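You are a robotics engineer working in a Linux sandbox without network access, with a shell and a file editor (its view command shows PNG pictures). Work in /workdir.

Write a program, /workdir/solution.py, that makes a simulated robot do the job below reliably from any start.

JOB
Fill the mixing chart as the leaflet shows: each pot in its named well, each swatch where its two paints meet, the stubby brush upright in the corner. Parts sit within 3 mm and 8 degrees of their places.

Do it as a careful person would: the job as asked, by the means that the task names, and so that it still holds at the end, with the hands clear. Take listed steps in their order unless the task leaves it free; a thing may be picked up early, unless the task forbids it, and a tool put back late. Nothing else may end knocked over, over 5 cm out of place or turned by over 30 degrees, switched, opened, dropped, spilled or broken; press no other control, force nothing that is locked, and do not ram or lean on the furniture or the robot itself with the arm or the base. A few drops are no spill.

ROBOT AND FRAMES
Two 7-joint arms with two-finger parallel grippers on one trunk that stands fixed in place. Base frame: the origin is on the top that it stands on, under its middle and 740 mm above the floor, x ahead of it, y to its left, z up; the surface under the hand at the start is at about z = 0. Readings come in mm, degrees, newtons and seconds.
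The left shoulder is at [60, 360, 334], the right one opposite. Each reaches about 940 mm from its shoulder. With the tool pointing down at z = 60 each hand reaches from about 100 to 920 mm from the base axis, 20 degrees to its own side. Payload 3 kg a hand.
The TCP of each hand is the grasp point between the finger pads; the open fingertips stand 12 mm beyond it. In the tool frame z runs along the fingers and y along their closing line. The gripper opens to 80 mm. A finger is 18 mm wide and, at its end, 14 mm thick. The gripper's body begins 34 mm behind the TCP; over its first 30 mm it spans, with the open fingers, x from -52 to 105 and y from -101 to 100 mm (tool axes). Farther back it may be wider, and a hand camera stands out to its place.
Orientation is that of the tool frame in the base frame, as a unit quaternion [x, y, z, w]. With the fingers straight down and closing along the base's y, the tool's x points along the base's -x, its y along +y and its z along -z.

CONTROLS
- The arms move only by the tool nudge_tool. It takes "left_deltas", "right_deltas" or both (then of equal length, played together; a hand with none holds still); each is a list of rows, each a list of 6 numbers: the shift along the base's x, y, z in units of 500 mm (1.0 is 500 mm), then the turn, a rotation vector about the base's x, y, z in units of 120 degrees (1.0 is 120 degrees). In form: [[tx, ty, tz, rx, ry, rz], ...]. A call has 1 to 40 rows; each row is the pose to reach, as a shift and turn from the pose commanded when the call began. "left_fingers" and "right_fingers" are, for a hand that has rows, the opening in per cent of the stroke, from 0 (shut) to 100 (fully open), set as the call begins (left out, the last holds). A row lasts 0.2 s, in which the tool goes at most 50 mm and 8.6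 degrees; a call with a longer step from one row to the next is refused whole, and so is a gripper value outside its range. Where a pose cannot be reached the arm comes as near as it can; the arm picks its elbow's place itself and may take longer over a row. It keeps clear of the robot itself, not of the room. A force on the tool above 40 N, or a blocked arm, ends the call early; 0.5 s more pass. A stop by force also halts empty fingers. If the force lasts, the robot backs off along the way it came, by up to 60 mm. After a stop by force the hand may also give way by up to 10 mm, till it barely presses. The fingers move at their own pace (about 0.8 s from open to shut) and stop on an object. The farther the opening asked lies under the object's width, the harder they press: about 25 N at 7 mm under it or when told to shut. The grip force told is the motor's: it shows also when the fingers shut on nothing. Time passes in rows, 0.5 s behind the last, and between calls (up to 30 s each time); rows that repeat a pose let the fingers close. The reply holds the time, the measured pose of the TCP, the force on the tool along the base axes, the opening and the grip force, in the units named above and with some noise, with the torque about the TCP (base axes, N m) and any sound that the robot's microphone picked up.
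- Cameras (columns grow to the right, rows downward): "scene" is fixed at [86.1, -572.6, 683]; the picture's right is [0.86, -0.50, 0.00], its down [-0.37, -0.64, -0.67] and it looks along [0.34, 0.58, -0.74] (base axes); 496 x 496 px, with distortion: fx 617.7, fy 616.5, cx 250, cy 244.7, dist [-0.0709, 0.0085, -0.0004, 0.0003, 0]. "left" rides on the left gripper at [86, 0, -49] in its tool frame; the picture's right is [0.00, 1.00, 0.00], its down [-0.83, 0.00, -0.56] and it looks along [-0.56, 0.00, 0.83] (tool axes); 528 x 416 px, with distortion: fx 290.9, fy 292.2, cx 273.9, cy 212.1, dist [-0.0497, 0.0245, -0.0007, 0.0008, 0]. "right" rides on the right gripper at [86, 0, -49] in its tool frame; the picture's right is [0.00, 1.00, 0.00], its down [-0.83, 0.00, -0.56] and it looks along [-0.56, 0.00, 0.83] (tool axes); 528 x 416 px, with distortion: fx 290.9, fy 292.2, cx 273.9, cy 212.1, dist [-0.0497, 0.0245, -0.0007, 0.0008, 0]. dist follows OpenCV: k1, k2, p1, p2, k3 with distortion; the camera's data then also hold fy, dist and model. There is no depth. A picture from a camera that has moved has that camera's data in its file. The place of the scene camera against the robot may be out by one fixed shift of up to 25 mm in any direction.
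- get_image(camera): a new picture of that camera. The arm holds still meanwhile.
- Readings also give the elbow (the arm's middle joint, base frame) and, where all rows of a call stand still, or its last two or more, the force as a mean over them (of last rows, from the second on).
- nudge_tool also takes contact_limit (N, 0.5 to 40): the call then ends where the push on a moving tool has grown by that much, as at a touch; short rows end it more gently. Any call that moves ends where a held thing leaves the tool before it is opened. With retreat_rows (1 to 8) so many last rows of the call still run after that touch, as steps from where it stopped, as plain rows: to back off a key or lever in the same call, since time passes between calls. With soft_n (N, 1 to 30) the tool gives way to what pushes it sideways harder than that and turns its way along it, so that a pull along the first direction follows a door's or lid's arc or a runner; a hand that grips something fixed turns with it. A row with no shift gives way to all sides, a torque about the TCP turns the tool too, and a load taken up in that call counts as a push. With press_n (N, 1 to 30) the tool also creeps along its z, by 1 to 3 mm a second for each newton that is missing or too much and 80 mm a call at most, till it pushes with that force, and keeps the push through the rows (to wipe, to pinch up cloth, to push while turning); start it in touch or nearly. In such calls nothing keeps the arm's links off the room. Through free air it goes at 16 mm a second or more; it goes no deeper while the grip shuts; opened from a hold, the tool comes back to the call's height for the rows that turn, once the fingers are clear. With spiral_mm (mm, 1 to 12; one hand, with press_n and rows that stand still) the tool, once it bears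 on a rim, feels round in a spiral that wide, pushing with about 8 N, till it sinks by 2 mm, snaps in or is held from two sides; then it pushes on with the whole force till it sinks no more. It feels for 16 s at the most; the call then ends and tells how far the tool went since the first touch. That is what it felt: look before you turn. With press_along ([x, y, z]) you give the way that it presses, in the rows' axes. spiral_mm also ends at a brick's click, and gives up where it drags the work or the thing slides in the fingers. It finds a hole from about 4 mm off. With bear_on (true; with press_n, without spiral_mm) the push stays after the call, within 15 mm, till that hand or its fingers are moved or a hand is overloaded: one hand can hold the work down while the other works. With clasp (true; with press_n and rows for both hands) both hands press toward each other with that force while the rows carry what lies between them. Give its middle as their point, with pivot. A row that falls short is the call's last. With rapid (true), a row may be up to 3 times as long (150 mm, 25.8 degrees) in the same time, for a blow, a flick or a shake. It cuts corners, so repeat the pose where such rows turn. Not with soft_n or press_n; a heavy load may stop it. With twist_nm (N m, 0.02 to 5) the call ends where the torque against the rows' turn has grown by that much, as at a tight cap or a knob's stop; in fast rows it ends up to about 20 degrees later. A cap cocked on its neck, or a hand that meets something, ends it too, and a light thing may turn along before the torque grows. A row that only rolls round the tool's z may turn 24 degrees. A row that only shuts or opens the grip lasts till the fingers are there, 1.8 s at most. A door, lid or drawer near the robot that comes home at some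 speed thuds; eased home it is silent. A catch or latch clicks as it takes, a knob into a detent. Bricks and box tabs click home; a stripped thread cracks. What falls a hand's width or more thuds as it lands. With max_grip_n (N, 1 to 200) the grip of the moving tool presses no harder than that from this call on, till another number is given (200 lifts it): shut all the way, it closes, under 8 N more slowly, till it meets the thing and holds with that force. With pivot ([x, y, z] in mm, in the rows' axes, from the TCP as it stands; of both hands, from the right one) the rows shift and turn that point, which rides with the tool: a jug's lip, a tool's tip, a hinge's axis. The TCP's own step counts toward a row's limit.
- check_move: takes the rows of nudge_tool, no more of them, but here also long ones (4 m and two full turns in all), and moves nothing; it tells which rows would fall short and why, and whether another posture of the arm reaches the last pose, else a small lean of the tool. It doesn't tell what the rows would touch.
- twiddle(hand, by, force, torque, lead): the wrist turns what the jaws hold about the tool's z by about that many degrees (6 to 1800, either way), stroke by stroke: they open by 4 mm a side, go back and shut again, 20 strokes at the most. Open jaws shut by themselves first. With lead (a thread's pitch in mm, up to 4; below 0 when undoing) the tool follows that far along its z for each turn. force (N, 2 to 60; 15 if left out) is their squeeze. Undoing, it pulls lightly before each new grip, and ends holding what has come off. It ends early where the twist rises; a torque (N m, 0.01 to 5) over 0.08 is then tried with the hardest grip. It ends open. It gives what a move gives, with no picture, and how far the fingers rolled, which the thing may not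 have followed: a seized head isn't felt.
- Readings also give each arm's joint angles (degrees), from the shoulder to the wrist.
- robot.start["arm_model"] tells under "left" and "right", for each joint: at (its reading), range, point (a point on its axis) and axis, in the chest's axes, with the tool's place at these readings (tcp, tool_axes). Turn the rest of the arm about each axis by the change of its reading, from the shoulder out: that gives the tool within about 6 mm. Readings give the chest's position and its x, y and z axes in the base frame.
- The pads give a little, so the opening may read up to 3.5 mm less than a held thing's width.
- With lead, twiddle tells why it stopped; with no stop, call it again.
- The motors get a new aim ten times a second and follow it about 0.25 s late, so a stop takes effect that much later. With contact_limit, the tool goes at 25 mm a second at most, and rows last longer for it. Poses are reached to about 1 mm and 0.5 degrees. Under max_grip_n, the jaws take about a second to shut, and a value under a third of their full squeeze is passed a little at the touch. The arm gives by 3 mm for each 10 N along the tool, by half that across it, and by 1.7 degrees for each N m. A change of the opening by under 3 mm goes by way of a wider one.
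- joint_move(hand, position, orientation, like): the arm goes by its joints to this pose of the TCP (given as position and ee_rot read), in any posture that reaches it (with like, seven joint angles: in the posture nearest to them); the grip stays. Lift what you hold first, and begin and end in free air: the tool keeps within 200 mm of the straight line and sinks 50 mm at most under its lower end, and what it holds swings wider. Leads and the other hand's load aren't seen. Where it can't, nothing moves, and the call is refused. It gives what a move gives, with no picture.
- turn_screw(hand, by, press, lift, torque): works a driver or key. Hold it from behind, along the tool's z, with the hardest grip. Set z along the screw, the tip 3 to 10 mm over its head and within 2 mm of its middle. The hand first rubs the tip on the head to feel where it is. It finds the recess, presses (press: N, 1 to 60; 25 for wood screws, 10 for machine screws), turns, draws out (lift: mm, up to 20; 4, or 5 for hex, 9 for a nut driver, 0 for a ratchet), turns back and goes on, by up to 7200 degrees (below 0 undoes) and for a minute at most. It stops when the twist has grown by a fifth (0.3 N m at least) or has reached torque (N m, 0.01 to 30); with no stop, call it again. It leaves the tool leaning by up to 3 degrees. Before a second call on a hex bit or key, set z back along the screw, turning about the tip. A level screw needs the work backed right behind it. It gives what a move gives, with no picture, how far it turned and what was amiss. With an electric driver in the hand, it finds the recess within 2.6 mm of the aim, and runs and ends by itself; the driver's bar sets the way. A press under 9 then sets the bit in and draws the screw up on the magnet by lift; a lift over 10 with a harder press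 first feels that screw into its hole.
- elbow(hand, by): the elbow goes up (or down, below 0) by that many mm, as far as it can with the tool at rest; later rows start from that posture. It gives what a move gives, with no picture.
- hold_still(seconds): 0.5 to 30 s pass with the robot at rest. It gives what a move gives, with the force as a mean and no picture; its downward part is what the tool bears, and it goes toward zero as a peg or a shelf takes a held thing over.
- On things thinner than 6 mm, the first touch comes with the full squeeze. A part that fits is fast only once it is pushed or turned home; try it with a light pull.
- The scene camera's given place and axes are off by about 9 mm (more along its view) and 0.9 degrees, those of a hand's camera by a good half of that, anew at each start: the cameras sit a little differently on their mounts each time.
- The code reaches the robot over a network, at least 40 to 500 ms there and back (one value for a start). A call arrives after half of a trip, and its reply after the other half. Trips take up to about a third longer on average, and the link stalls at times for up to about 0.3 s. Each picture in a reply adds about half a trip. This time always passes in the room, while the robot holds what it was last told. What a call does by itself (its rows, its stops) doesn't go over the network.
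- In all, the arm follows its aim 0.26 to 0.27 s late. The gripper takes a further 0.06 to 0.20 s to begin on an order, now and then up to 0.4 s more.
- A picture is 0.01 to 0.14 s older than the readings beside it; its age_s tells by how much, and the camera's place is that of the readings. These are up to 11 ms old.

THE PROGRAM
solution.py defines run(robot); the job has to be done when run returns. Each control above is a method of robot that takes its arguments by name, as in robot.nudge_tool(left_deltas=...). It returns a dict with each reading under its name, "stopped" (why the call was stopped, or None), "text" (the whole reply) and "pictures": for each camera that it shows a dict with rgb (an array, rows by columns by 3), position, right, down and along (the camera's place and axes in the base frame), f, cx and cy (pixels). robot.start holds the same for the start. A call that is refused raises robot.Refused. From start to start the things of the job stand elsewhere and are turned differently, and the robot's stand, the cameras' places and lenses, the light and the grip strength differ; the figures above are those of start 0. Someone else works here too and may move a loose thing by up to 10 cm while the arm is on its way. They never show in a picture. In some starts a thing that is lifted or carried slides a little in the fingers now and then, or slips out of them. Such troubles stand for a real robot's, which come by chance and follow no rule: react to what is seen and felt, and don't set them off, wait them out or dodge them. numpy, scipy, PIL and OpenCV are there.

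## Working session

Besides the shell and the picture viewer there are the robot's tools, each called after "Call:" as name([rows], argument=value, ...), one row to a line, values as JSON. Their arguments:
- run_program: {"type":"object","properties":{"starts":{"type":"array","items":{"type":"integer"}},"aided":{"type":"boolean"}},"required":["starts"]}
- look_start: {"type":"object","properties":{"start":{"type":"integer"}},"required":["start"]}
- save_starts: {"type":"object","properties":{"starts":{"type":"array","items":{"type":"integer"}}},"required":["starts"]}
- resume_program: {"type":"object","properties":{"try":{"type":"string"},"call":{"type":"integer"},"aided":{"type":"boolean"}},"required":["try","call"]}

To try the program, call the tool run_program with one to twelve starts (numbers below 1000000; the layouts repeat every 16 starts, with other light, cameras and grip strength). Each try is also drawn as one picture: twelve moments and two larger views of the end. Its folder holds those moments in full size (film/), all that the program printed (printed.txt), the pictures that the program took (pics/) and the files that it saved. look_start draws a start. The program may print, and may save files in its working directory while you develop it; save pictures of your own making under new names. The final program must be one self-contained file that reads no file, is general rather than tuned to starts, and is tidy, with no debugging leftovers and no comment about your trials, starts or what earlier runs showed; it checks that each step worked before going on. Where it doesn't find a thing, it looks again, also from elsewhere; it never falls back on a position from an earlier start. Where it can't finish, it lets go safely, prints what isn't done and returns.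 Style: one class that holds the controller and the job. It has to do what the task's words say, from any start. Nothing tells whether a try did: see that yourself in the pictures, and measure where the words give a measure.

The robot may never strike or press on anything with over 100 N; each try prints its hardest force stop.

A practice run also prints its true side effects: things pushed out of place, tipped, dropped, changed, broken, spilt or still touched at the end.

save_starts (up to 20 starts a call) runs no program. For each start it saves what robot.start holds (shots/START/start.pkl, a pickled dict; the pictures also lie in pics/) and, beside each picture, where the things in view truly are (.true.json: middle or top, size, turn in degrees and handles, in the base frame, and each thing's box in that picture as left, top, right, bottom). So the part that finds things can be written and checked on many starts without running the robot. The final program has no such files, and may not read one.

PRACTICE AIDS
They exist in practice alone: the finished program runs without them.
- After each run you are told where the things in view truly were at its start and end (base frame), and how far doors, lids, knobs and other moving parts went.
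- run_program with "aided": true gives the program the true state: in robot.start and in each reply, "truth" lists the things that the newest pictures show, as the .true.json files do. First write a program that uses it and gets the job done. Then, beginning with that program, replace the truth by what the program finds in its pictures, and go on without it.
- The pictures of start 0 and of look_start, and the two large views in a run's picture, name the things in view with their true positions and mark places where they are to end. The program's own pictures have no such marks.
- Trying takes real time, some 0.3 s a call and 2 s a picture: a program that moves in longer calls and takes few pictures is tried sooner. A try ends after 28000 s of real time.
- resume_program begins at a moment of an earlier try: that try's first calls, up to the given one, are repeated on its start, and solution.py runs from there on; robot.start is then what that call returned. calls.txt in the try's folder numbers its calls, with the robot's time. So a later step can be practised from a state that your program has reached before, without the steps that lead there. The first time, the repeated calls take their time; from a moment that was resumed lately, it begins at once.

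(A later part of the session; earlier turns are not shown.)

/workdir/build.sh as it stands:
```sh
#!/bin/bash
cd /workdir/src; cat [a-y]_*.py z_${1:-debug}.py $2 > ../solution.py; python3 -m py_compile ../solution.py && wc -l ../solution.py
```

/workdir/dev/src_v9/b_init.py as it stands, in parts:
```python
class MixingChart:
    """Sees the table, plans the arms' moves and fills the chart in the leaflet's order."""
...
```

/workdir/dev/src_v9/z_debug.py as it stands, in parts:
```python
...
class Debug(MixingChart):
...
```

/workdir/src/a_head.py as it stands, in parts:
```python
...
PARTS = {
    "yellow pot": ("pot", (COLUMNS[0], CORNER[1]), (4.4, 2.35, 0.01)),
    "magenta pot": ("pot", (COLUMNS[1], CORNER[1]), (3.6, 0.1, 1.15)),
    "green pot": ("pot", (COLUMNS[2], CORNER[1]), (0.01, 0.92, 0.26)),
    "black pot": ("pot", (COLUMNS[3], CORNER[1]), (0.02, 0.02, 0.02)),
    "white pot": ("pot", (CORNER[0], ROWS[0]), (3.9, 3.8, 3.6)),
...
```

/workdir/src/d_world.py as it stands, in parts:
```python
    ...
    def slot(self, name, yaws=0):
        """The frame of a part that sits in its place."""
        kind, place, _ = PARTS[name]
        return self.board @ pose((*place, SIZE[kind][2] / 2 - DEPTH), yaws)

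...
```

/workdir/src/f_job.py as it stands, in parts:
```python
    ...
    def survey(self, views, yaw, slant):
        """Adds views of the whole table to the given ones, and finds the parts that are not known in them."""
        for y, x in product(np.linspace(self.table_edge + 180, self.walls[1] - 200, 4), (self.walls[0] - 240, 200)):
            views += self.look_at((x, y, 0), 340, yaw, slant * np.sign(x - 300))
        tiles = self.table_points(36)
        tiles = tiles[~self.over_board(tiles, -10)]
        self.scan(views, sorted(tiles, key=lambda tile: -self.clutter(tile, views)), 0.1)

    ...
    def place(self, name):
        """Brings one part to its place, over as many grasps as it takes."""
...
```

```bash
cd /workdir && cat src/e_motion.py
```

```text
    # ---- Arms ----

    def call(self, control, **arguments):
        """Runs one control, keeps its readings and tells why it was stopped, if it was."""
        self.state.update(getattr(self.robot, control)(**arguments))
        if self.load:
            name, width = self.load.name, self.load.width
            self.frames[name] = self.tool(self.active) @ self.load.grip
            if self.state[self.active + "_width"] < 12:
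                self.load, self.aim = None, self.tool(self.active)
                self.lose(name)
                self.set_fingers(width)
                raise RuntimeError(f"the {name} slipped out of the fingers")
        return self.state["stopped"]

    def tool(self, hand):
        frame = pose(self.state[hand + "_position"])
        frame[:3, :3] = Rotation.from_quat(self.state[hand + "_ee_rot"]).as_matrix()
        return frame

    def joints(self, hand):
        return np.array(self.state[hand + "_joint angles"], float)

    def forward(self, hand, joints):
        """For rows of joint angles: the tool's frames, and each joint's axis and a point on it."""
        model, axes, pivots = self.models[hand], [], []
        frames = pose(np.tile(self.state["chest position"], (len(joints), 1)))
        for axis, point, angle in zip(unit(model["axis"]), model["point"], np.radians(joints - model["at"]).T):
            axes.append(frames[:, :3, :3] @ axis)
            pivots.append(frames[:, :3, :3] @ point + frames[:, :3, 3])
            cross, angle = np.cross(np.eye(3), axis), angle[:, None, None]
            frames[:, :3, :3] = frames[:, :3, :3] @ (np.eye(3) + np.sin(angle) * cross
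                                                     + (1 - np.cos(angle)) * (cross @ cross))
            frames[:, :3, 3] = pivots[-1] - frames[:, :3, :3] @ point
        tool = pose(model["tcp"])
        tool[:3, :3] = Rotation.from_matrix(model["tool_axes"].T).as_matrix()
        return frames @ tool, np.stack(axes, 1), np.stack(pivots, 1)

    def inverse(self, hand, goals, seeds, rounds=30):
        """Joint angles that reach the goals, close to the seeds and off the limits, and which goals they do reach."""
        low, high = self.models[hand]["range"].T
        joints, scale = seeds.copy(), np.repeat([1 / 300, np.pi / 180], 3)
        for left in range(rounds, -1, -1):
            frames, axes, pivots = self.forward(hand, joints)
            errors = between(frames, goals) * scale
            if not left:
                return joints, norm(errors, axis=1) < 0.005
            rates = np.dstack([np.cross(axes, frames[:, None, :3, 3] - pivots) / 300, axes])
            ease = 0.15 * (seeds - joints) * [0, 0, 1, 0, 0.5, 0, 0]
            ease = np.radians(ease + 0.5 * (np.clip(joints, low + 20, high - 20) - joints)) * (left > 6)
            errors -= (ease[:, None] @ rates)[:, 0]
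            spread = rates.transpose(0, 2, 1) @ rates + 1e-3 * np.eye(6)
            step = np.degrees((rates @ np.linalg.solve(spread, errors[..., None]))[..., 0] + ease)
            joints = np.clip(joints + step / np.maximum(1, abs(step).max(1, keepdims=True) / 25), low + 4, high - 4)

    def seeds(self, hand, goals, swing=0):
        """Elbow-up postures that face the goals, with the elbow swung aside and the hand turned their way."""
        model, joints = self.models[hand], np.tile([0.0, 0, swing, 0, 0, 60, -45], (len(goals), 1))
        wrists = goals[:, :3, 3] - 207 * goals[:, :3, 2] - model["point"][0]
        joints[:, 0] = bearing(wrists.T) * np.sign(model["axis"][0, 2]) - swing
        joints[:, 1], joints[:, 3] = 10, 130
        frames, axes, _ = self.forward(hand, joints)
        twist = np.degrees(np.arctan2((np.cross(frames[:, :3, 1], goals[:, :3, 1]) * axes[:, 6]).sum(1),
                                      (frames[:, :3, 1] * goals[:, :3, 1]).sum(1)))
        joints[:, 6] += twist
        return joints

    def arm_spheres(self, hand, joints):
        """Middles and radii of balls that enclose the arm between shoulder and hand."""
        _, axes, pivots = self.forward(hand, joints)
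        shoulder, upper, elbow, wrist = (pivots[:, i] for i in (1, 2, 3, 4))
        forearm = axes[:, 4] * np.sign(((elbow - wrist) * axes[:, 4]).sum(1, keepdims=True))
        balls = [(0.4 * shoulder + 0.6 * upper, 65), (0.1 * shoulder + 0.9 * upper, 70), (pivots[:, 6], 52)]
        balls += [(wrist + forearm * length, 62) for length in (0, 80, 160, 240, 320)]
        for side in (-1, 1):
            balls += [(elbow + side * 50 * axes[:, 3], 65), (wrist + side * 70 * axes[:, 5], 55),
                      (wrist + side * 65 * axes[:, 5] + 90 * forearm, 45)]
        return np.stack([middle for middle, _ in balls], 1), np.array([radius for _, radius in balls])

    def hand_spheres(self, width, load=None):
        """Middles, in the tool's frame, and radii of balls on the hand, its camera and wherever its load may hang."""
        groups = [(grid((-7, 7), (-1, 1), z) * (1, width / 2 + out, 1), 2)
                  for z, out in ((10, 2), (10, 12), (-6, 2), (-6, 12.5), (-18, 19), (-28, 24))]
        groups += [(grid(span(18, 12), span(96, 16), -39), 5), (grid(0, span(78, 26), (-62, -98, -132)), 25),
                   (grid((-47, -33), span(11, 11), span(18, 9) - 66), 5), (grid((40, 65), 0, -92), 12),
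                   (grid(95, 0, -70), 23), (grid(0, 0, (-150, -195)), 46)]
        if load:
            kind = PARTS[load.name][0]
            hull = self.shapes[kind][0][::3]
            hull = apply(load.grip, hull - np.sign(hull) * 1.5)
            groups += [(hull + UP * sag, 0.5) for sag in ((0,) if load.sure else (0, 18))]
        return np.vstack([points for points, _ in groups]), np.concatenate([[r] * len(p) for p, r in groups])

    def other_arm(self, hand):
        """The other arm as solids, where it stands or, if it is out, where it will be parked."""
        other, = set(HANDS) - {hand}
        joints = self.home(other)[1] if other == self.active else self.joints(other)
        middles, radii = self.arm_spheres(other, joints[None])
        wrist = solid(self.forward(other, joints[None])[0][0] @ pose((30, 0, -90)), (170, 205, 205), pad=10)
        return [wrist] + [solid(pose(p), [2 * r] * 3, r, pad=5) for p, r in zip(middles[0], radii)]

    def hand_room(self, frames, spheres, solids):
        return (self.distance(apply(frames, spheres[0]), solids) - spheres[1]).min(-1)

    def arm_room(self, hand, joints):
        """The arm's distance from the room and the other arm, or the hand's from the zones around the arms' feet."""
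        middles, radii = self.arm_spheres(hand, joints)
        zones = [solid(pose(model["point"][0] * (1, 1, 0)), (2 * radius, 2 * radius, 2 * top), radius)
                 for side, model in self.models.items() for radius, top in ((109, 147), (100, 400 * (side != hand)))]
        guards = np.array([(0, -80, -60), (0, 0, -60), (0, 80, -60), (86, 0, -49)]), np.array([50, 50, 50, 3])
        return np.minimum((self.distance(middles, self.fixtures() + self.other_arm(hand)) - radii).min(-1),
                          self.hand_room(self.forward(hand, joints)[0], guards, zones))

    def postures(self, hand, goals, spheres, solids, lift=0.0):
        """For each goal of the tool: a cost (inf if it can't be had) and the joint angles lift above it."""
        costs, postures = np.full(len(goals), np.inf), np.zeros((len(goals), 7))
        low, high = self.models[hand]["range"].T
        solids = solids + self.other_arm(hand)
        room = np.min([self.hand_room(raised(goals, h), spheres, solids) for h in {0, lift / 2, lift}], 0)
        for swing in (0, -45, 45):
            todo = np.flatnonzero((room > 0) & (costs > 40))
            if len(todo):
                lower, good = self.inverse(hand, goals[todo], self.seeds(hand, goals[todo], swing))
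                upper, also = self.inverse(hand, raised(goals[todo], lift), lower, 6 if lift else 0)
                gap = np.minimum(self.arm_room(hand, lower), self.arm_room(hand, upper))
                strain = np.maximum(16 - np.minimum(lower - low, high - lower), 0).sum(1)
                cost = 3 * strain + np.maximum(20 - gap, 0) + 0.1 * abs(lower[:, 1:6] - (0, 0, 120, 0, 60)).sum(1)
                for where in (frame for side, frame in self.shunned if side == hand):
                    apart = norm(between(raised(goals[todo], lift), where).reshape(-1, 2, 3), axis=-1)
                    cost += (apart[:, 0] < 30) * (30 + 200 * (apart[:, 1] < 14))
                better = good & also & (gap > 0) & (cost < costs[todo])
                costs[todo[better]], postures[todo[better]] = cost[better], upper[better]
        return costs, postures

    def home(self, hand):
        """Where an arm waits, high over its own side: the tool's frame and the joint angles."""
        goal = pose([(340, 370 * HANDS[hand], 470)]) @ DOWN
        return goal[0], self.inverse(hand, goal, self.seeds(hand, goal))[0][0]

    def route(self, hand, goal, joints, barred):
        """Postures that lead to the goal by moves straight in the joints: low, direct, clear and not barred."""
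        start, here = self.joints(hand), self.tool(hand)
        spheres = self.hand_spheres(self.state[hand + "_width"], self.load)
        solids = self.solids(self.load and self.load.name) + self.other_arm(hand)

        def room(path):
            return np.minimum(self.hand_room(self.forward(hand, path)[0], spheres, solids), self.arm_room(hand, path))

        def clear(i, j):
            shares = np.linspace(0, 1, int(abs(nodes[j] - nodes[i]).max() / 1.5) + 3)[:, None]
            path = nodes[i] + shares * (nodes[j] - nodes[i])
            gaps, out = room(path), np.minimum(abs(path - start).max(1), abs(path - joints).max(1))
            return (gaps > np.minimum(least + 0.5 * out, 10)).all()

        nodes, least = np.array([start, joints]), min(room(np.array([start, joints])).min(), 0) - 1
        if not barred and clear(0, 1):
            return nodes[1:]
        shares, lifts, outs = grid((0, 0.5, 1), (0, 45, 120, 260), (0, 1)).T
        vias = np.array([moved(here, share * between(here, goal)) for share in shares])
        vias[:, :3, 3] += np.outer(lifts, UP) + np.outer(outs, (1, 1, 0)) * 0.4 * ((340, 0, 0) - vias[:, :3, 3])
        vias, good = self.inverse(hand, vias, start + shares[:, None] * (joints - start))
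        vias = np.vstack([vias[good], self.home(hand)[1]])
        nodes = np.vstack([nodes, vias[room(vias) > 10]])
        heights = self.forward(hand, nodes)[0][:, 2, 3]
        lengths = norm((nodes[:, None] - nodes) * (1, 1, 1, 1, 0.6, 0.6, 0.3), axis=-1) + 10
        lengths += 0.1 * np.maximum(heights[:, None], heights)
        for one, other in barred:
            lengths[np.ix_(abs(nodes - one).max(1) < 18, abs(nodes - other).max(1) < 18)] = 0
        checked = set()
        while True:
            before, chain = dijkstra(lengths, indices=0, return_predecessors=True)[1], [1]
            if before[1] < 0:
                raise RuntimeError("no clear way for the arm")
            while chain[0]:
                chain.insert(0, before[chain[0]])
            for pair in zip(chain, chain[1:]):
                if pair not in checked and not clear(*pair):
                    lengths[pair] = 0
                    break
                checked.add(pair)
            else:
                return nodes[chain[1:]]

    def note_aim(self, goal, stopped):
        """Keeps track of the pose last commanded, from which the next rows count: the joints stick a little."""
        miss = between(goal, self.tool(self.active))
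        gains = np.where(abs(miss) > 1.8, 1, 0.25)
        gains[2] = 1 if stopped else gains[2]
        self.aim = moved(goal, miss * gains)

    def swing(self, hand, goal, like):
        """One move straight in the joints."""
        stopped = self.call("joint_move", hand=hand, position=goal[:3, 3].tolist(), like=like.tolist(),
                            orientation=Rotation.from_matrix(goal[:3, :3]).as_quat().tolist())
        self.note_aim(goal, stopped)
        if stopped:
            raise RuntimeError(f"the {hand} arm was stopped on its way")

    def follow(self, hand, goal, joints):
        """Goes to the goal by a clear route, and by another one where the robot refuses a leg."""
        barred = []
        for _ in range(4):
            try:
                for target in self.route(hand, goal, joints, barred):
                    start = self.joints(hand)
                    for like in np.linspace(start, target, int(abs(target - start)[:6].max() / 55) + 2)[1:]:
                        self.swing(hand, goal if (like == joints).all() else self.forward(hand, like[None])[0][0], like)
                return
            except self.robot.Refused:
                barred.append((self.joints(hand), target))
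        raise RuntimeError(f"the {hand} arm refuses the way")

    def travel(self, hand, goal, joints):
        """Takes the arm through free air to the goal, which is shunned if that fails; the other arm parks first."""
        if self.active not in (None, hand):
            self.park(self.active)
        self.active, load = hand, self.load
        try:
            self.follow(hand, goal, joints)
        except RuntimeError:
            if self.load is load:
                self.shunned.append((hand, goal))
            raise

    def park(self, hand):
        self.travel(hand, *self.home(hand))
        self.active = None

    def nudge(self, rows, **options):
        return self.call("nudge_tool", **{self.active + "_deltas": np.asarray(rows, float).tolist()}, **options)

    def slide(self, goal, pace=25.0, **limits):
        """A short straight move of the tool, by pace mm a row; tells why it was stopped, if it was."""
        step = between(self.aim, goal)
        count = min(int(max(norm(step[:3]) / pace, norm(step[3:]) / 6)) + 1, 40)
        stopped = self.nudge(np.outer(np.arange(1, count + 1) / count, step / np.repeat([500, 120], 3)), **limits)
        self.note_aim(goal, stopped)
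        return stopped

    def set_fingers(self, width):
        self.nudge(np.zeros((3, 6)), **{self.active + "_fingers": min(100.0, 100 * width / STROKE)})

    def look(self):
        self.call("hold_still", seconds=0.5)
        return self.develop(self.active, self.robot.get_image(camera=self.active)["pictures"][self.active])

    def look_at(self, point, distance, yaw=0.0, slant=0.0, hand=None):
        """A list with one view of the point from about that far, slanting toward the bearing yaw, or an empty one."""
        hand = hand or ("left" if point[1] > 150 else "right")
        turns, slants, extras = grid(span(90, 30), span(30, 15), (0, 70, 140)).T
        cameras = pose(point, yaw + turns, -(slant + slants)) @ pose((0, 0, 0), 90, 0, 180)
        goals = cameras @ pose(np.outer(-distance - extras, UP)) @ inv(self.camera)
        order = np.argsort(abs(turns) / 30 + abs(slants) / 12 + extras / 50)
        for batch in np.split(order, [1, 12]):
            costs, postures = self.postures(hand, goals[batch], self.hand_spheres(STROKE + 30), self.solids())
            for i in np.flatnonzero(costs < 70)[:2]:
                try:
                    self.travel(hand, goals[batch[i]], postures[i])
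                except RuntimeError:
                    continue
                if self.state[hand + "_width"] < STROKE - 5:
                    self.set_fingers(STROKE)
                return [self.look()]
        return []
```

```bash
cd /workdir && sed -n 1,230p src/f_job.py
```

```text
    # ---- Getting to know the table ----

    def find_board(self):
        """Looks from high up, from one place after another, until the board shows, and gives that view."""
        for x, y in product((330, 450), (50, -250, 350)):
            for view in self.look_at((x, y, 0), 450, slant=10, hand="right"):
                seen = self.spot_board(view, pose((x, y, BOARD[2]), -90), 160, 30)
                if seen is not None:
                    self.move_board(seen)
                    return view
        raise RuntimeError("the board is not in sight")

    def find_room(self):
        """Looks until the leaflet shows, and gives the views of the room: ahead, to the right and to the left."""
        middle = self.board[:3, 3] * (1, 1, 0)
        for distance, hand in product((480, 580), ("right", "left")):
            for view in self.look_at(middle + (230, 0, 60), distance, 0, 38, hand):
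                self.leaflet = self.spot_leaflet(view, 40)
                if self.leaflet is not None:
                    return ([view], self.look_at((450, middle[1] - 450, 0), 500, -20, 20, "right"),
                            self.look_at((400, middle[1] + 450, 0), 500, 60, 30, "left"))
        raise RuntimeError("the leaflet is not in sight")

    def measure_room(self, ahead, right, left):
        """Measures the walls behind the leaflet and to the left, and the table's open edge on the right."""
        middle = self.board[1, 3]
        back = self.spot_line(ahead + right, pose(grid(np.arange(self.leaflet[0, 3] + 100, 1100, 2), middle, 0), 90))
        edge = self.spot_line(right, pose(grid(380, np.arange(middle - 250, -1100, -3), 0)))
        side = self.spot_line(left, pose(grid(380, np.arange(middle + 250, 1200, 3), 0)))
        self.walls = [self.walls[0] if back is None else back[0], self.walls[1] if side is None else side[1]]
        self.table_edge = self.table_edge if edge is None else edge[1] + 15

    def study_board(self, views):
        """Adds views of the board by both cameras to the given ones, until they agree on where it is."""
        for turn in (0, 20):
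            for hand, side in HANDS.items():
                for yaw, slant, distance in ((0, 0, 300), (70, 25, 230), (-70, 25, 230), (0, 35, 220), (0, -15, 210)):
                    views += self.look_at(self.board[:3, 3], distance, (yaw + turn) * side, slant, hand)
            self.calibrate(views, 32)
            if self.calibrate(views, 8):
                return
        raise RuntimeError("the views of the board do not agree")

    def get_ready(self):
        """Raises the hands, finds board and room, calibrates both cameras on the board and surveys the table."""
        lifts = {hand: np.outer(np.linspace(0.1, 1, 10), [0, 0, (420 - self.tool(hand)[2, 3]) / 500, 0, 0, 0])
                 for hand in HANDS}
        self.call("nudge_tool", **{hand + "_deltas": rows.tolist() for hand, rows in lifts.items()})
        self.park("left")
        views = [self.find_board()]
        ahead, right, left = self.find_room()
        self.measure_room(ahead, right, left)
        self.study_board(views)
        views += ahead + right + left
        self.correct(views)
        leaflet = self.spot_leaflet(ahead[0], 0)
        self.leaflet = self.leaflet if leaflet is None else leaflet
        self.measure_room(ahead, right, left)
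        self.margin = 7.0
        for yaw, slant in ((0, 5), (40, 20)):
            if len(self.frames) < len(PARTS):
                self.survey(views, yaw, slant)
        self.sort_names(views)

    def survey(self, views, yaw, slant):
        """Adds views of the whole table to the given ones, and finds the parts that are not known in them."""
        for y, x in product(np.linspace(self.table_edge + 180, self.walls[1] - 200, 4), (self.walls[0] - 240, 200)):
            views += self.look_at((x, y, 0), 340, yaw, slant * np.sign(x - 300))
        tiles = self.table_points(36)
        tiles = tiles[~self.over_board(tiles, -10)]
        self.scan(views, sorted(tiles, key=lambda tile: -self.clutter(tile, views)), 0.1)

    def seek(self, name, last, turn=0):
        """Finds a part again: from three sides around its last frame, then farther out, then all over."""
        views, near = [], last[:3, 3]
        for distance, reach in ((230, 110), (340, 220)):
            for yaw, slant in ((0, 5), (65, 28), (-65, 28)):
                views += self.look_at((*near[:2], 0), distance, yaw + turn, slant)
            self.follow_board(views[-3:])
            self.review(views[-3:])
            self.scan(views, self.tiles(near, reach), 0.45)
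            self.scan(views, self.tiles(near, min(reach, 150)), 0.25, tumbled=True)
            if name in self.frames:
                return
        self.survey(views, 30 + turn, 15)

    def follow_board(self, views):
        """Follows the board as it is nudged about and lines up the views that show it; False if they miss it."""
        parts = [self.body_of(*item) for item in self.frames.items()]
        sightings = [(view, self.spot_board(view, self.board, 10, 2, parts, (9, 9, 0.5, 0.2, 0.2, 4), 0.42))
                     for view in views if self.support("board", self.board[None], [view], parts)[1] > 40]
        found = [(view, seen) for view, seen in sightings if seen is not None]
        if found:
            self.move_board(found[0][1])
        for view, seen in found[1:]:
            view.frame = found[0][1] @ inv(seen) @ view.frame
        return bool(found) or not sightings

    def check_board(self, views):
        """Follows the board; if the views miss it, it counts as lost and the last viewpoint is shunned."""
        if not self.follow_board(views):
            self.shunned.append((self.active, self.aim))
            self.lost["board"] = self.board
            raise RuntimeError("the board is not where it was")

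    # ---- Choosing grasps and places ----

    def closing_lines(self, name):
        """The directions along which the fingers can close on a part, each with the part's width there."""
        kind, frame = PARTS[name][0], self.frames[name]
        size, axes = SIZE[kind], frame[:3, :3]
        if kind == "swatch":
            return [(axes[:, i] * side, size[i]) for i, side in product(range(3), (-1, 1)) if abs(axes[2, i]) < 0.72]
        if abs(frame[2, 2]) > 0.95:
            return [(line, size[0]) for line in (frame @ pose(yaw=np.arange(0, 360, 15)))[:, :3, 0]]
        lines = [(unit(np.cross(axes[:, 2], UP)), size[0])]
        if kind == "pot" and abs(frame[2, 2]) < 0.5:
            lines.append((axes[:, 2], size[2]))
        return [(line * side, width) for (line, width), side in product(lines, (-1, 1))]

    def grasp_point(self, name, tilt):
        """Where the TCP takes a part: with the fingertips clear of what it lies on, and of the board once it sits."""
        kind, frame = PARTS[name][0], self.frames[name]
        upright, bottom = frame[2, 2] > 0.8, self.lowest(kind, frame)
        point = frame[:3, 3] + frame[:3, 2] * (GRIP_HEIGHT[kind] - SIZE[kind][2] / 2) * (upright or kind == "brush")
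        floor = max(bottom + upright * DEPTH, BOARD[2] if self.over_board(point, 5) else 0)
        tips = 12 * np.cos(np.radians(tilt)) + 9 * np.sin(np.radians(abs(tilt)))
        point[2] = max(point[2], floor + tips + 2.5, 2 * frame[2, 3] - bottom - 27)
        return point

    def grasps(self, name, tilts, skews, shifts, gaps, short):
        """Ways to take a part. The fingers may lean, sit off its middle, or come askew so that closing turns it."""
        kind, frame, options = PARTS[name][0], self.frames[name], []
        standing = kind in RINGS and abs(frame[2, 2]) > 0.95
        points = {tilt: self.grasp_point(name, tilt) for tilt in tilts}
        for line, width in self.closing_lines(name):
            fingers, slope = unit(line * line[2] - UP), np.degrees(np.arcsin(line[2]))
            axes = pose()
            axes[:3, :3] = np.c_[np.cross(line, fingers), line, fingers]
            length = norm(axes[:3, 0] @ frame[:3, :3] * SIZE[kind])
            turns = [(skew, 0) for skew in skews if abs(skew) <= 0.75 * length * (not standing)]
            turns += [(0, slope)] * int(abs(slope) > 6)
            offsets = np.unique(np.clip(shifts, *max(length / 2 - 11, 4.5) * np.array([-1, 1])))
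            lifts = (0, 5) if standing and len(shifts) > 1 else (0,)
            for tilt, (skew, roll), shift, lift, gap in product(tilts, turns, offsets, lifts, gaps):
                square = pose(points[tilt] + UP * lift) @ axes @ pose((shift, 0, 0))
                leaning = pose(pitch=tilt) @ pose((0, 0, -short))
                load = Record(name=name, width=width, grip=inv(square @ leaning) @ frame, sure=True)
                cost = 0.5 * abs(tilt) + 0.7 * abs(slope) + 0.3 * abs(roll) + 2 * (abs(skew) + abs(shift) + lift)
                cost += 35 * load.grip[2, 2] * (abs(frame[2, 2]) < 0.7)
                options.append(Record(tool=square @ pose(roll=roll) @ pose(yaw=skew) @ leaning, load=load,
                                      opening=width + gap + 16 * bool(skew), cost=cost + 3 * (16 - gap)))
        return options

    def free_spots(self, hand, name):
        """Open places on the table, near a part and in easy reach, where it could be taken up again in any way."""
        points, solids, spots = self.table_points(30), self.solids(name)[1:], []
        feet = {side: norm((points - model["point"][0])[:, :2], axis=1) for side, model in self.models.items()}
        merit = 3 * np.minimum(self.distance(points + UP * 10, solids), 65)
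        merit += np.minimum(self.distance(points + UP * 70, solids), 150)
        merit += np.minimum(points[:, 1] - self.table_edge, 100) + np.minimum(points[:, 0], 220)
        merit += np.minimum(np.minimum(*feet.values()), 260) - np.maximum(feet[hand], 560)
        merit -= 0.1 * norm(points - self.frames[name][:3, 3], axis=1)
        for _ in range(4):
            spots.append(points[merit.argmax()])
            merit[norm(points - spots[-1], axis=1) < 65] = -np.inf
        return spots

    def choose(self, hand, load, frames, costs, start):
        """The cheapest of the frames at which the hand can leave its load, or None."""
        tools, solids = frames @ inv(load.grip), self.solids(load.name)
        strains, postures = self.postures(hand, tools, self.hand_spheres(load.width + 8), solids, HOVER)
        totals = costs + strains + 0.08 * abs(postures - start).sum(1)
        best = totals.argmin()
        goal = Record(frame=frames[best], joints=postures[best], cost=totals[best], final=not np.any(costs))
        return goal if goal.cost < np.inf else None

    def layover(self, hand, load, start, limit):
        """Where to set a part down for a new grasp: turned toward upright if it can be, else flat, else as it is."""
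        kind, loose = PARTS[load.name][0], pose(-self.frames[load.name][:3, 3]) @ self.frames[load.name]
        frame = self.settled(kind, loose)
        line, options = (frame @ inv(load.grip))[:3, 1], [(550, raised(loose, 10 - self.lowest(kind, loose)))]
        for turn, lean in product((0, 90, -90), (0, 22, -22)) if load.sure else [(0, 0)]:
            rest, turned = (moved(frame, np.r_[0, 0, 0, line * angle]) for angle in (turn, turn + lean))
            if not lean or (kind != "brush" and lean * turn <= 0):
                options.append((150 * (2 - rest[2, 2]) + abs(lean), raised(turned, -self.lowest(kind, turned))))
        spots, yaws = self.free_spots(hand, load.name), np.arange(-120, 240, 30)
        for cost, turned in sorted((option for option in options if option[0] < limit), key=lambda option: option[0]):
            frames = np.concatenate([pose(spot, yaws) @ turned for spot in spots])
            unturned = (turned[2, 2] < 0.7) * (yaws < 60)
            costs = cost + np.add.outer(12 * np.arange(len(spots)), 40 * unturned).ravel()
            choice = self.choose(hand, load, frames, costs, start)
            if choice:
                return choice
        return None

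    def destination(self, hand, load, start, aside, limit=np.inf):
        """The part's place on the chart if it can go there as it is held, else a place on the table, else None."""
        yaws = np.arange(0, 360, 15 if PARTS[load.name][0] in RINGS else 180)
        goal = None if aside or not load.sure else self.choose(hand, load, self.slot(load.name, yaws), 0, start)
        return goal or (self.layover(hand, load, start, limit) if limit > 150 else None)

    def plan(self, name, aside=False):
        """The best hand and grasp for a part, judged by both the taking and the leaving, or None."""
        solids, best, limit = self.solids(), None, np.inf
        for *variants, enough in GRASPS:
            grasps = self.grasps(name, *variants)
            for hand, opening in product(HANDS, sorted({grasp.opening for grasp in grasps})):
                group = [grasp for grasp in grasps if grasp.opening == opening]
                tools, spheres = np.array([grasp.tool for grasp in group]), self.hand_spheres(opening)
                costs, postures = self.postures(hand, tools, spheres, solids, HOVER)
                costs += [grasp.cost for grasp in group] + 0.03 * abs(postures - self.joints(hand)).sum(1)
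                costs += 5 * np.clip(6 - self.hand_room(tools, spheres, self.solids(name)[1:]), 0, 6)
                costs += 8 * (hand != self.active) + 0.06 * max(0, -HANDS[hand] * tools[0, 1, 3])
                for i in np.argsort(costs)[:3 if self.frames[name][2, 2] > 0.7 else 8]:
                    load, left = group[i].load, limit - costs[i] if costs[i] < limit else 0
                    goal = left and self.destination(hand, load, postures[i], aside, left)
                    if goal and goal.cost < left:
                        best = Record(hand=hand, joints=postures[i], aside=aside, final=goal.final, **vars(group[i]))
                        limit = costs[i] + goal.cost
            if limit < enough + 150 * aside:
                break
        return best

    def make_way(self, name, spot, seated):
        """A plan that sets aside the nearest other part around a spot, or None; placed ones only if seated is set."""
        gaps = {other: norm(frame[:2, 3] - spot[:2]) + 45 * self.seated(other)
                for other, frame in self.frames.items() if other != name and (seated or not self.seated(other))}
        plans = (self.plan(other, aside=True) for other in sorted(gaps, key=gaps.get) if gaps[other] < 125)
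        return next(filter(None, plans), None)
```

```bash
cd /workdir && sed -n 231,460p src/f_job.py; cat dev/t_wall.py; cat dev/t_plan.py
```

```text
    def next_step(self, name, staged):
        """A plan for the part itself, or for another that is in its way, or None."""
        place = self.slot(name)[:3, 3]
        if not self.vacant(name):
            return self.make_way(name, place, False)
        plan = self.plan(name)
        if not plan:
            return self.make_way(name, self.frames[name][:3, 3], self.over_board(self.frames[name][:3, 3]))
        return staged and not plan.final and self.make_way(name, place, False) or plan

    # ---- Handling ----

    def pick(self, plan):
        """Looks at the part from just above, grasps it and lifts it."""
        hand, name = plan.hand, plan.load.name
        before, above = self.frames[name], raised(plan.tool, HOVER)
        self.travel(hand, above, plan.joints)
        self.set_fingers(plan.opening)
        self.review([self.look()], [name])
        if self.lost:
            raise RuntimeError(f"not where it was: {', '.join(self.lost)}")
        tool = self.frames[name] @ inv(before) @ plan.tool
        if self.hand_room(tool, self.hand_spheres(plan.opening), self.solids()) < -1.5:
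            raise RuntimeError(f"the hand has no room at the {name}")
        self.way_out = raised(tool, HOVER)
        stopped = self.slide(self.way_out) or self.slide(tool, contact_limit=5)
        if not stopped and norm(between(self.tool(hand), tool)) < 3.5:
            self.set_fingers(0)
            width, held = self.state[hand + "_width"] + 0.7, inv(self.tool(hand))
            if -5.5 < width - plan.load.width < 9:
                sure = width < plan.load.width + 1.5
                grip = pose((held @ tool)[:3, 3] * (1, 0, 1)) @ plan.load.grip if sure else held @ self.frames[name]
                self.load = Record(name=name, width=max(width, plan.load.width), grip=grip, sure=sure)
                self.rise()
                return
            self.set_fingers(width + 8)
        self.shunned.append((hand, above))
        self.lose(name)
        raise RuntimeError(f"the fingers got no hold of the {name}")

    def rise(self):
        """Brings the hand back up the way it came down."""
        if self.way_out is not None:
            self.slide(raised(self.aim, self.way_out[2, 3] - self.aim[2, 3]))
            self.way_out = None

    def gauge(self, view):
        """Measures how the part sits between the fingers, if it shows; tells whether it has slid there."""
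        name, tool = self.load.name, self.tool(view.hand)
        kind, axes = PARTS[name][0], level_axes(tool)
        guess, _ = self.search(kind, self.frames[name][None], [view], [], grid(span(2, 1), span(1.5, 0.75), 0) @ axes.T)
        kept, support = self.fit(kind, guess, [view], [], (2, 1.5, 0.3, 0.5, 1, 1), axes)
        frame, best, pads = kept, support + 0.06, apply(tool, grid((-7, 0, 7), 0, (0, 6, 12)))
        for angle in span(36, 6):
            frames = [moved(kept, np.r_[axes @ (x, 0, z), axes[:, 1] * angle])
                      for x, z in grid(span(8, 4), np.arange(-22, 7, 2))]
            start, _ = self.search(kind, np.array(frames), [view], [], grid(span(2, 1), span(0.7, 0.7), 0) @ axes.T)
            found, merit = self.fit(kind, start, [view], [], (2, 1.5, 2, 0.5, 4, 1), axes)
            change = norm(between(kept, found) * np.repeat([1, 0.7], 3))
            held = self.distance(pads, [solid(found, SIZE[kind])]).min() < 1
            if held and change > 1.5 and merit - 0.004 * change > best:
                frame, best = found, merit - 0.004 * change
        if best < 0.5:
            self.load.sure = False
            return False
        self.frames[name], self.load.grip = frame, inv(tool) @ frame
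        return frame is not kept

    def insert(self, slot):
        """Lowers the held part into its place, feeling for it where it meets the rim; tells whether it went in."""
        name, tool = self.load.name, slot @ inv(self.load.grip)
        axes, offsets = level_axes(tool), grid(span(4, 0.25), span(4, 0.25), 0)
        bias = self.biases.setdefault((self.active, PARTS[name][0]), np.zeros(3))
        belief = np.exp(-norm((offsets - bias) / (2, 1.1, 1), axis=1) ** 2)
        for _ in range(4):
            aim = pose(axes @ offsets[belief.argmax()]) @ tool
            if self.slide(raised(aim, DEPTH + 3.5), contact_limit=6):
                return False
            if not self.slide(raised(aim, -2.5), 2.5, contact_limit=3.5):
                self.load.sure = False
                return False
            *landed, height = (self.frames[name] - slot)[:3, 3] @ axes
            if height < 3:
                bias[:2] += 0.4 * (landed - bias[:2])
                return True
            belief *= 1 - 0.9 * np.exp(-(norm(offsets[:, :2] - landed, axis=1) / 0.9) ** 2)
        self.nudge(np.zeros((2, 6)), press_n=3, spiral_mm=4, press_along=[0, 0, -1])
        self.aim = self.tool(self.active)
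        return self.frames[name][2, 3] - slot[2, 3] < 3

    def set_down(self):
        """Lowers the held part straight down until it touches; tells whether it did."""
        name = self.load.name
        rest = raised(self.aim, -self.lowest(PARTS[name][0], self.frames[name]))
        return bool(self.slide(raised(rest, 6), contact_limit=4) or self.slide(raised(rest, -20), 2.5, contact_limit=3))

    def release(self):
        width, self.load = self.state[self.active + "_width"], None
        self.set_fingers(width + 8.5)
        self.rise()

    def deliver(self, aside):
        """Takes the held part to its place or to a free spot on the table, lets go there and checks the result."""
        hand, name, misses = self.active, self.load.name, 0
        for _ in range(6):
            goal = self.destination(hand, self.load, self.joints(hand), aside or misses > 1)
            if not goal:
                break
            self.travel(hand, raised(goal.frame @ inv(self.load.grip), HOVER), goal.joints)
            view, board = self.look(), self.board
            if self.gauge(view) or (goal.final and not self.load.sure):
                continue
            if goal.final:
                self.check_board([view])
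            frame, self.way_out = self.board @ inv(board) @ goal.frame, self.aim
            if self.insert(frame) if goal.final else self.set_down():
                self.release()
                self.frames[name] = frame if goal.final else self.settled(PARTS[name][0], self.frames[name])
                view = self.look()
                if goal.final:
                    self.check_board([view])
                self.review([view], [name])
                return
            misses += 1
            self.rise()
        raise RuntimeError(f"the {name} could not be left where it should")

    def let_go(self):
        """Lowers the held part straight down until it rests, and opens the fingers there."""
        name, self.way_out = self.load.name, self.aim
        self.set_down()
        self.release()
        self.lose(name)

    # ---- The job ----

    def recover(self):
        """Gets back to a safe state: the hand up and empty, and everything found that was lost."""
        self.rise()
        if self.load:
            try:
                self.deliver(aside=True)
            except RuntimeError:
                if self.load:
                    self.let_go()
        if self.lost.pop("board", None) is not None:
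            self.find_board()
        for _ in range(3):
            if self.lost:
                name = next(iter(self.lost))
                self.seek(name, self.lost[name])
                self.lost.pop(name, None)

    def place(self, name):
        """Brings one part to its place, over as many grasps as it takes."""
        last, staged = self.board, False
        for attempt in range(18):
            try:
                last = self.lost.get(name, last)
                self.recover()
                if self.seated(name):
                    return
                if name not in self.frames:
                    self.seek(name, last, 30 * (attempt % 3 - 1))
                    if name not in self.frames:
                        return
                    continue
                frame, plan = self.frames[name], self.next_step(name, staged and self.frames[name][2, 2] > 0.9)
                if not plan:
                    return
                self.pick(plan)
                self.deliver(plan.aside)
                staged = not plan.final and frame[2, 2] > 0.9
            except self.troubles as trouble:
                self.report(trouble)

    def fill(self):
        """Places the parts in the leaflet's order, going back for any that had to make way."""
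        given_up = []
        for _ in range(2 * len(PARTS)):
            waiting = [name for name in PARTS if not self.seated(name) and name not in given_up]
            if not waiting:
                return
            self.place(waiting[0])
            if not self.seated(waiting[0]):
                given_up.append(waiting[0])

    def inspect(self):
        """Looks over the whole chart from three sides and checks each part that is taken to be in its place."""
        views = []
        for yaw, slant in ((0, 5), (60, 25), (-60, 25)):
            views += self.look_at(self.board[:3, 3], 270, yaw, slant)
        self.check_board(views)
        self.review(views, [name for name in PARTS if self.seated(name)], 0.3)
        self.sort_names(views)

    @staticmethod
    def report(trouble):
        print(f"Trouble: {trouble}.")

    def finish(self):
        """Lets go, clears the hands away and tells what is not done."""
        for step in (self.rise, lambda: self.load and self.let_go(), lambda: self.active and self.park(self.active)):
            try:
                step()
            except self.troubles as trouble:
                self.report(trouble)
        missing = [name for name in PARTS if not self.seated(name)]
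        print(f"Not in place: {', '.join(missing)}." if missing else "The chart is complete.")

    def run(self):
        try:
            self.get_ready()
            for _ in range(3):
                self.fill()
                self.inspect()
                if all(map(self.seated, PARTS)):
                    break
        except self.troubles as trouble:
            self.report(trouble)
        finally:
            self.finish()


exec(open('/workdir/dev/t_plan.py').read().split('for s in map')[0])
from multiprocessing import Pool
def one(a):
    s,wall,along,yaw=a
    st=pickle.load(open(f'/workdir/shots/{s}/start.pkl','rb')); J=MixingChart(Record(Refused=KeyError,start=st))
    J.board,J.fix,(J.leaflet,J.walls,J.table_edge),J.frames=pickle.load(open(f'/workdir/dev/world{s}.pkl','rb'))
    J.walls=[743,J.board[1,3]+593]; J.margin=7
    def put(h,q):
        F=J.forward(h,q[None])[0][0]; J.state[h+'_joint angles']=q; J.state[h+'_position']=F[:3,3]; J.state[h+'_ee_rot']=Rotation.from_matrix(F[:3,:3]).as_quat(); J.state[h+'_width']=30
    for h in HANDS: put(h,J.home(h)[1])
    for n in list(PARTS)[:5]: J.frames[n]=J.slot(n)
    n='blue pot'; F=pose((along,along,14.5),yaw,90); F[wall,3]+=(770,J.board[1,3]+630)[wall]-apply(F,J.shapes['pot'][0])[:,wall].max(); J.frames[n]=F
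    out='%s '%(a,); t=time.time()
    for k in range(6):
        if J.seated(n): break
        p=J.next_step(n,False)
        if not p: out+='NO PLAN'; break
        h=p.hand; m=p.load.name
        if J.active not in (None,h): put(J.active,J.home(J.active)[1])
        J.active=h
        try:
            r1=J.route(h,raised(p.tool,HOVER),p.joints,[]); put(h,p.joints); J.load=p.load; J.frames[m]=raised(J.frames[m],HOVER)
            g=J.destination(h,p.load,p.joints,p.aside)
            r2=J.route(h,raised(g.frame@inv(p.load.grip),HOVER),g.joints,[])
        except RuntimeError as e: out+=str(e); break
        put(h,g.joints); J.load=None
        out+='| %s %s w%d c%.0f '%(m[:4],desc(p.tool),p.opening,p.cost)
        J.frames[m]=g.frame if g.final else J.settled(PARTS[m][0],g.frame)
    return out+' %s %.0fs'%(J.seated(n),time.time()-t)
with Pool(2) as p: print('\n'.join(p.map(one,[(7,1,x,y) for x in (327,520) for y in (0,180,20,50,90)]+[(7,1,180,0),(7,0,560,90),(7,0,-250,90),(13,1,400,0)],1)))
exec(open('/workdir/dev/vt.py').read())
cv2.setNumThreads(1)
def desc(T):
    tilt=np.degrees(np.arctan2(T[2,0],-T[2,2])); return 'y%.0f t%.0f'%(np.degrees(np.arctan2(-T[0,1],T[1,1])),tilt)
for s in map(int,sys.argv[1:]):
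    st=pickle.load(open(f'/workdir/shots/{s}/start.pkl','rb')); J=MixingChart(Record(Refused=KeyError,start=st))
    J.board,J.fix,(J.leaflet,J.walls,J.table_edge),J.frames=pickle.load(open(f'/workdir/dev/world{s}.pkl','rb'))
    J.walls=[J.walls[0]+11,J.walls[1]-5]; J.margin=7
    def put(h,q):
        F=J.forward(h,q[None])[0][0]; J.state[h+'_joint angles']=q; J.state[h+'_position']=F[:3,3]; J.state[h+'_ee_rot']=Rotation.from_matrix(F[:3,:3]).as_quat(); J.state[h+'_width']=30
    for h in HANDS: put(h,J.home(h)[1])
    t0=time.time(); vias=0; picks=0
    for n in PARTS:
        staged=False
        for k in range(5):
            if J.seated(n): break
            t=time.time(); p=J.next_step(n,staged)
            if not p: print(s,n,J.frames[n][:3,3],'NO PLAN'); break
            h=p.hand; m=p.load.name; picks+=1
            if J.active not in (None,h): put(J.active,J.home(J.active)[1])
            J.active=h
            try:
                r1=J.route(h,raised(p.tool,HOVER),p.joints,set()); put(h,p.joints); J.load=p.load
                g=J.destination(h,p.load,p.joints,p.aside)
                r2=J.route(h,raised(g.frame@inv(p.load.grip),HOVER),g.joints,set())
            except RuntimeError as e: print(s,n,e); r1=r2=[]
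            put(h,g.joints); J.load=None; vias+=len(r1)+len(r2)-2
            if p.cost>14.5 or not g.final: print(s,m.ljust(17),J.frames[m][:3,3].round(),h,desc(p.tool),'z%.0f'%p.tool[2,3],'w',p.opening,'cost %.0f'%p.cost,'slot' if g.final else g.frame[:3,3].round(),len(r1),len(r2),'%.1fs'%(time.time()-t))
            J.frames[m]=g.frame; staged=not g.final
    print(s,'total %.0f s'%(time.time()-t0),'vias',vias,'picks',picks,flush=True)
```

```bash
cd /workdir && cat dev/vt.py | head -20; nproc; (time python3 dev/t_plan.py 0 7 > /tmp/p1.txt 2>&1 & time python3 dev/t_plan.py 12 13 > /tmp/p2.txt 2>&1; wait); cat /tmp/p1.txt /tmp/p2.txt
```

```text
import sys,glob,pickle,time; sys.path.insert(0,'/workdir/dev')
exec(''.join(open(f).read() for f in sorted(glob.glob('/workdir/src/[a-y]_*.py'))))
np.set_printoptions(precision=2,suppress=True,linewidth=170)
def mk(J,h,r,im):
    J.state.update(r); return J.develop(h,im['pictures'][h])
def yaw_of(T): return np.degrees(np.arctan2(T[1,0],T[0,0]))
def overlay(J,view,items,scale=2,crop=None,solids=[]):
    I=(np.clip(view.light/np.percentile(view.light,99),0,1)**(1/2.2)*255).astype(np.uint8)[:,:,::-1]
    I=cv2.resize(I,None,fx=scale,fy=scale,interpolation=cv2.INTER_CUBIC)
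    for kind,T in items:
        _,px,n,sh=J.trace(view,kind,T[None],solids)
        for p in px[0][sh[0]]: cv2.circle(I,tuple(np.round(((p+.5)*scale-.5)*16).astype(int)),16,(0,255,255),-1,cv2.LINE_AA,4)
    if crop:
        c=(J.project(view,items[0][1][:3,3])*scale).astype(int); I=cv2.getRectSubPix(I,(crop,crop),tuple(map(float,c)))
    return I[::-1,::-1].copy()
def sheet(ims,cols,out='/workdir/pics/m.png'):
    ims=list(ims)
    while len(ims)%cols: ims.append(0*ims[0])
    cv2.imwrite(out,np.vstack([np.hstack(ims[i:i+cols]) for i in range(0,len(ims),cols)]))
def shots_of(run):
2
0 green pot         [208. 465.  17.] left y30 t54 z26 w 46.0 cost 27 slot 1 1 4.4s
0 red pot           [368. 488.  17.] left y15 t40 z26 w 46.0 cost 20 slot 1 1 13.4s
0 leaf green swatch [652. -75.  10.] right y-134 t40 z25 w 70.0 cost 79 slot 2 3 5.5s
0 crimson swatch    [ 228. -289.   10.] right y40 t40 z25 w 38.0 cost 20 slot 1 1 9.0s
0 total 70 s vias 5 picks 20
7 red pot           [425. 553.  18.] left y30 t40 z26 w 46.0 cost 20 slot 1 1 6.8s
7 navy swatch       [ 106. -145.   10.] right y3 t54 z25 w 38.0 cost 27 slot 1 1 7.4s
7 crimson swatch    [ 231. -282.   10.] right y31 t48 z25 w 60.0 cost 24 [ 336. -319.   10.] 2 1 6.8s
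7 brush             [190. 392.  10.] left y22 t48 z17 w 46.0 cost 32 slot 2 1 4.7s
7 total 75 s vias 10 picks 21
12 magenta pot       [657. 289.  17.] left y135 t48 z26 w 46.0 cost 24 slot 2 3 6.8s
12 cream swatch      [103. -16.  10.] right y51 t48 z25 w 32.0 cost 60 [ 300. -442.   10.] 1 1 6.3s
12 orange swatch     [ 220. -258.   10.] right y68 t54 z25 w 60.0 cost 27 slot 1 2 7.6s
12 maroon swatch     [  57. -179.   10.] right y58 t40 z25 w 60.0 cost 20 [ 300. -262.   10.] 2 1 5.7s
12 total 60 s vias 10 picks 22
13 grey swatch       [ 225. -292.   10.] right y63 t54 z25 w 38.0 cost 27 slot 1 1 4.7s
13 brown swatch      [ 132. -512.   10.] right y-73 t40 z25 w 38.0 cost 20 slot 1 1 3.5s
13 total 41 s vias 4 picks 20
real	1m42.218s
user	1m38.188s
sys	0m0.099s

real	2m26.578s
user	2m24.596s
sys	0m0.050s
```

```bash
cd /workdir && ls runs | tail -30; ls keep/028_start199; cat keep/028_start199/printed.txt; sed -n 270,325p keep/028_start199/calls.txt | cut -c1-200
```

```text
025_start180
025_start181
025_start182
026_start144
026_start173
026_start179
027_start183
027_start184
027_start185
027_start186
027_start187
027_start188
027_start189
027_start190
027_start191
027_start192
027_start193
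027_start194
028_start195
028_start196
028_start197
028_start198
028_start199
028_start200
028_start201
028_start202
028_start211
028_start212
028_start213
028_start214
calls.txt
film
film.png
pics
printed.txt
solution.py
Trouble: the black pot slipped out of the fingers.
Trouble: the black pot slipped out of the fingers.
Trouble: the blue pot slipped out of the fingers.
Trouble: the left arm refuses the way.
Not in place: blue pot.
270 599.1 s joint_move
271 601.3 s nudge_tool
272 602.8 s hold_still
273 603.3 s get_image
274 605.6 s joint_move
275 607.1 s hold_still
276 607.6 s get_image
277 610.8 s joint_move
278 612.3 s hold_still
279 612.8 s get_image
280 629.0 s joint_move
281 630.5 s hold_still
282 630.9 s get_image
283 634.7 s joint_move
284 636.2 s hold_still
285 636.7 s get_image
286 641.5 s joint_move
287 643.1 s hold_still
288 643.6 s get_image
289 658.9 s joint_move
290 660.8 s joint_move
291 662.8 s nudge_tool
292 664.3 s hold_still
293 664.8 s get_image
294 666.4 s nudge_tool
295 669.4 s nudge_tool
296 671.4 s nudge_tool
297 673.0 s nudge_tool
298 675.9 s joint_move
299 680.2 s joint_move
300 683.4 s joint_move
301 685.5 s joint_move
302 687.6 s joint_move
303 689.1 s hold_still
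304 689.7 s get_image
305 693.4 s nudge_tool
306 694.8 s nudge_tool
307 696.7 s nudge_tool
308 698.3 s nudge_tool
309 699.7 s hold_still
310 700.2 s get_image
311 703.3 s joint_move
312 705.1 s joint_move
313 707.1 s nudge_tool
314 708.6 s hold_still
315 709.1 s get_image
316 711.5 s joint_move
317 713.0 s hold_still
318 713.5 s get_image
319 717.3 s joint_move
320 718.8 s hold_still
321 719.3 s get_image
322 722.2 s joint_move
323 724.0 s joint_move
324 725.5 s hold_still
325 726.0 s get_image
```

```bash
cd /workdir && cat > dev/x_wall.py <<'E'
def _survey(self, *a):
    if not self.frames:
        for n in list(PARTS)[:5]: self.frames[n] = self.slot(n)
    return MixingChart.survey(self, *a)
Debug.survey = _survey
Debug.fill = lambda self: [self.place(n) for n in ('blue pot', 'red pot')]
def _stop(self): raise RuntimeError('end of scenario')
Debug.inspect = _stop
E
./build.sh debug ../dev/x_wall.py
```

```text
1482 ../solution.py
```

Call:
resume_program(try="028_start199", call=310)

```text
start 199: the program crashed; ended at 715 s after 0 calls; force stops 2, the hardest at 40 N; side effects: none; picture: runs/029_start199/film.png
truly, at the start (base frame, mm): yellow sample pot middle [502.0, 225.0, 17.0], turned 48.0 degrees; magenta sample pot middle [393.0, 384.0, 17.0], turned -68.0 degrees; green sample pot middle [377.0, 475.0, 17.0], turned 4.0 degrees; black sample pot middle [286.0, 434.0, 17.0], turned 96.0 degrees; white sample pot middle [483.0, 541.0, 17.0], turned 3.0 degrees; blue sample pot middle [282.0, 545.0, 17.0], turned -67.0 degrees; red sample pot middle [425.0, 554.0, 17.0], turned 156.0 degrees; cream swatch middle [431.0, -194.0, 10.0], turned -52.0 degrees; pale pink swatch middle [159.0, 238.0, 10.0], turned 131.0 degrees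; mint swatch middle [223.0, -43.0, 10.0], turned -103.0 degrees; grey swatch middle [309.0, -105.0, 10.0], turned -112.0 degrees; leaf green swatch middle [617.0, -167.0, 10.0], turned 72.0 degrees; violet swatch middle [150.0, 67.0, 10.0], turned -106.0 degrees; teal swatch middle [504.0, -92.0, 10.0], turned -177.0 degrees; navy swatch middle [105.0, -144.0, 10.0], turned -179.0 degrees; orange swatch middle [311.0, -275.0, 10.0], turned -7.0 degrees
truly, at the end (base frame, mm): yellow sample pot middle [421.0, 232.0, 31.0], turned 48.0 degrees; magenta sample pot middle [420.0, 169.0, 31.0], turned -102.0 degrees; green sample pot middle [421.0, 107.0, 31.0], turned -56.0 degrees; black sample pot middle [446.0, 275.0, 39.0], turned -161.0 degrees; white sample pot middle [368.0, 295.0, 31.0], turned -26.0 degrees; blue sample pot middle [325.0, 290.0, 34.0], turned -145.0 degrees; red sample pot middle [425.0, 554.0, 17.0], turned 156.0 degrees; cream swatch middle [431.0, -194.0, 10.0], turned -52.0 degrees; pale pink swatch middle [159.0, 238.0, 10.0], turned 131.0 degrees; mint swatch middle [223.0, -43.0, 10.0], turned -103.0 degrees; grey swatch middle [309.0, -105.0, 10.0], turned -112.0 degrees; leaf green swatch middle [617.0, -167.0, 10.0], turned 72.0 degrees; violet swatch middle [150.0, 67.0, 10.0], turned -106.0 degrees; teal swatch middle [504.0, -92.0, 10.0], turned -177.0 degrees; navy swatch middle [105.0, -144.0, 10.0], turned -179.0 degrees; orange swatch middle [311.0, -275.0, 10.0], turned -7.0 degrees
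Traceback (most recent call last):
  File "solution.py", line 1470, in run
    J = Debug(robot)
  File "solution.py", line 1388, in __init__
    super().__init__(robot)
    ~~~~~~~~~~~~~~~~^^^^^^^
  File "solution.py", line 148, in __init__
    self.camera = inv(self.tool("right")) @ self.develop("right", robot.start["pictures"]["right"]).mount
                                                                  ~~~~~~~~~~~~~~~~~~~~~~~^^^^^^^^^
KeyError: 'right'
```

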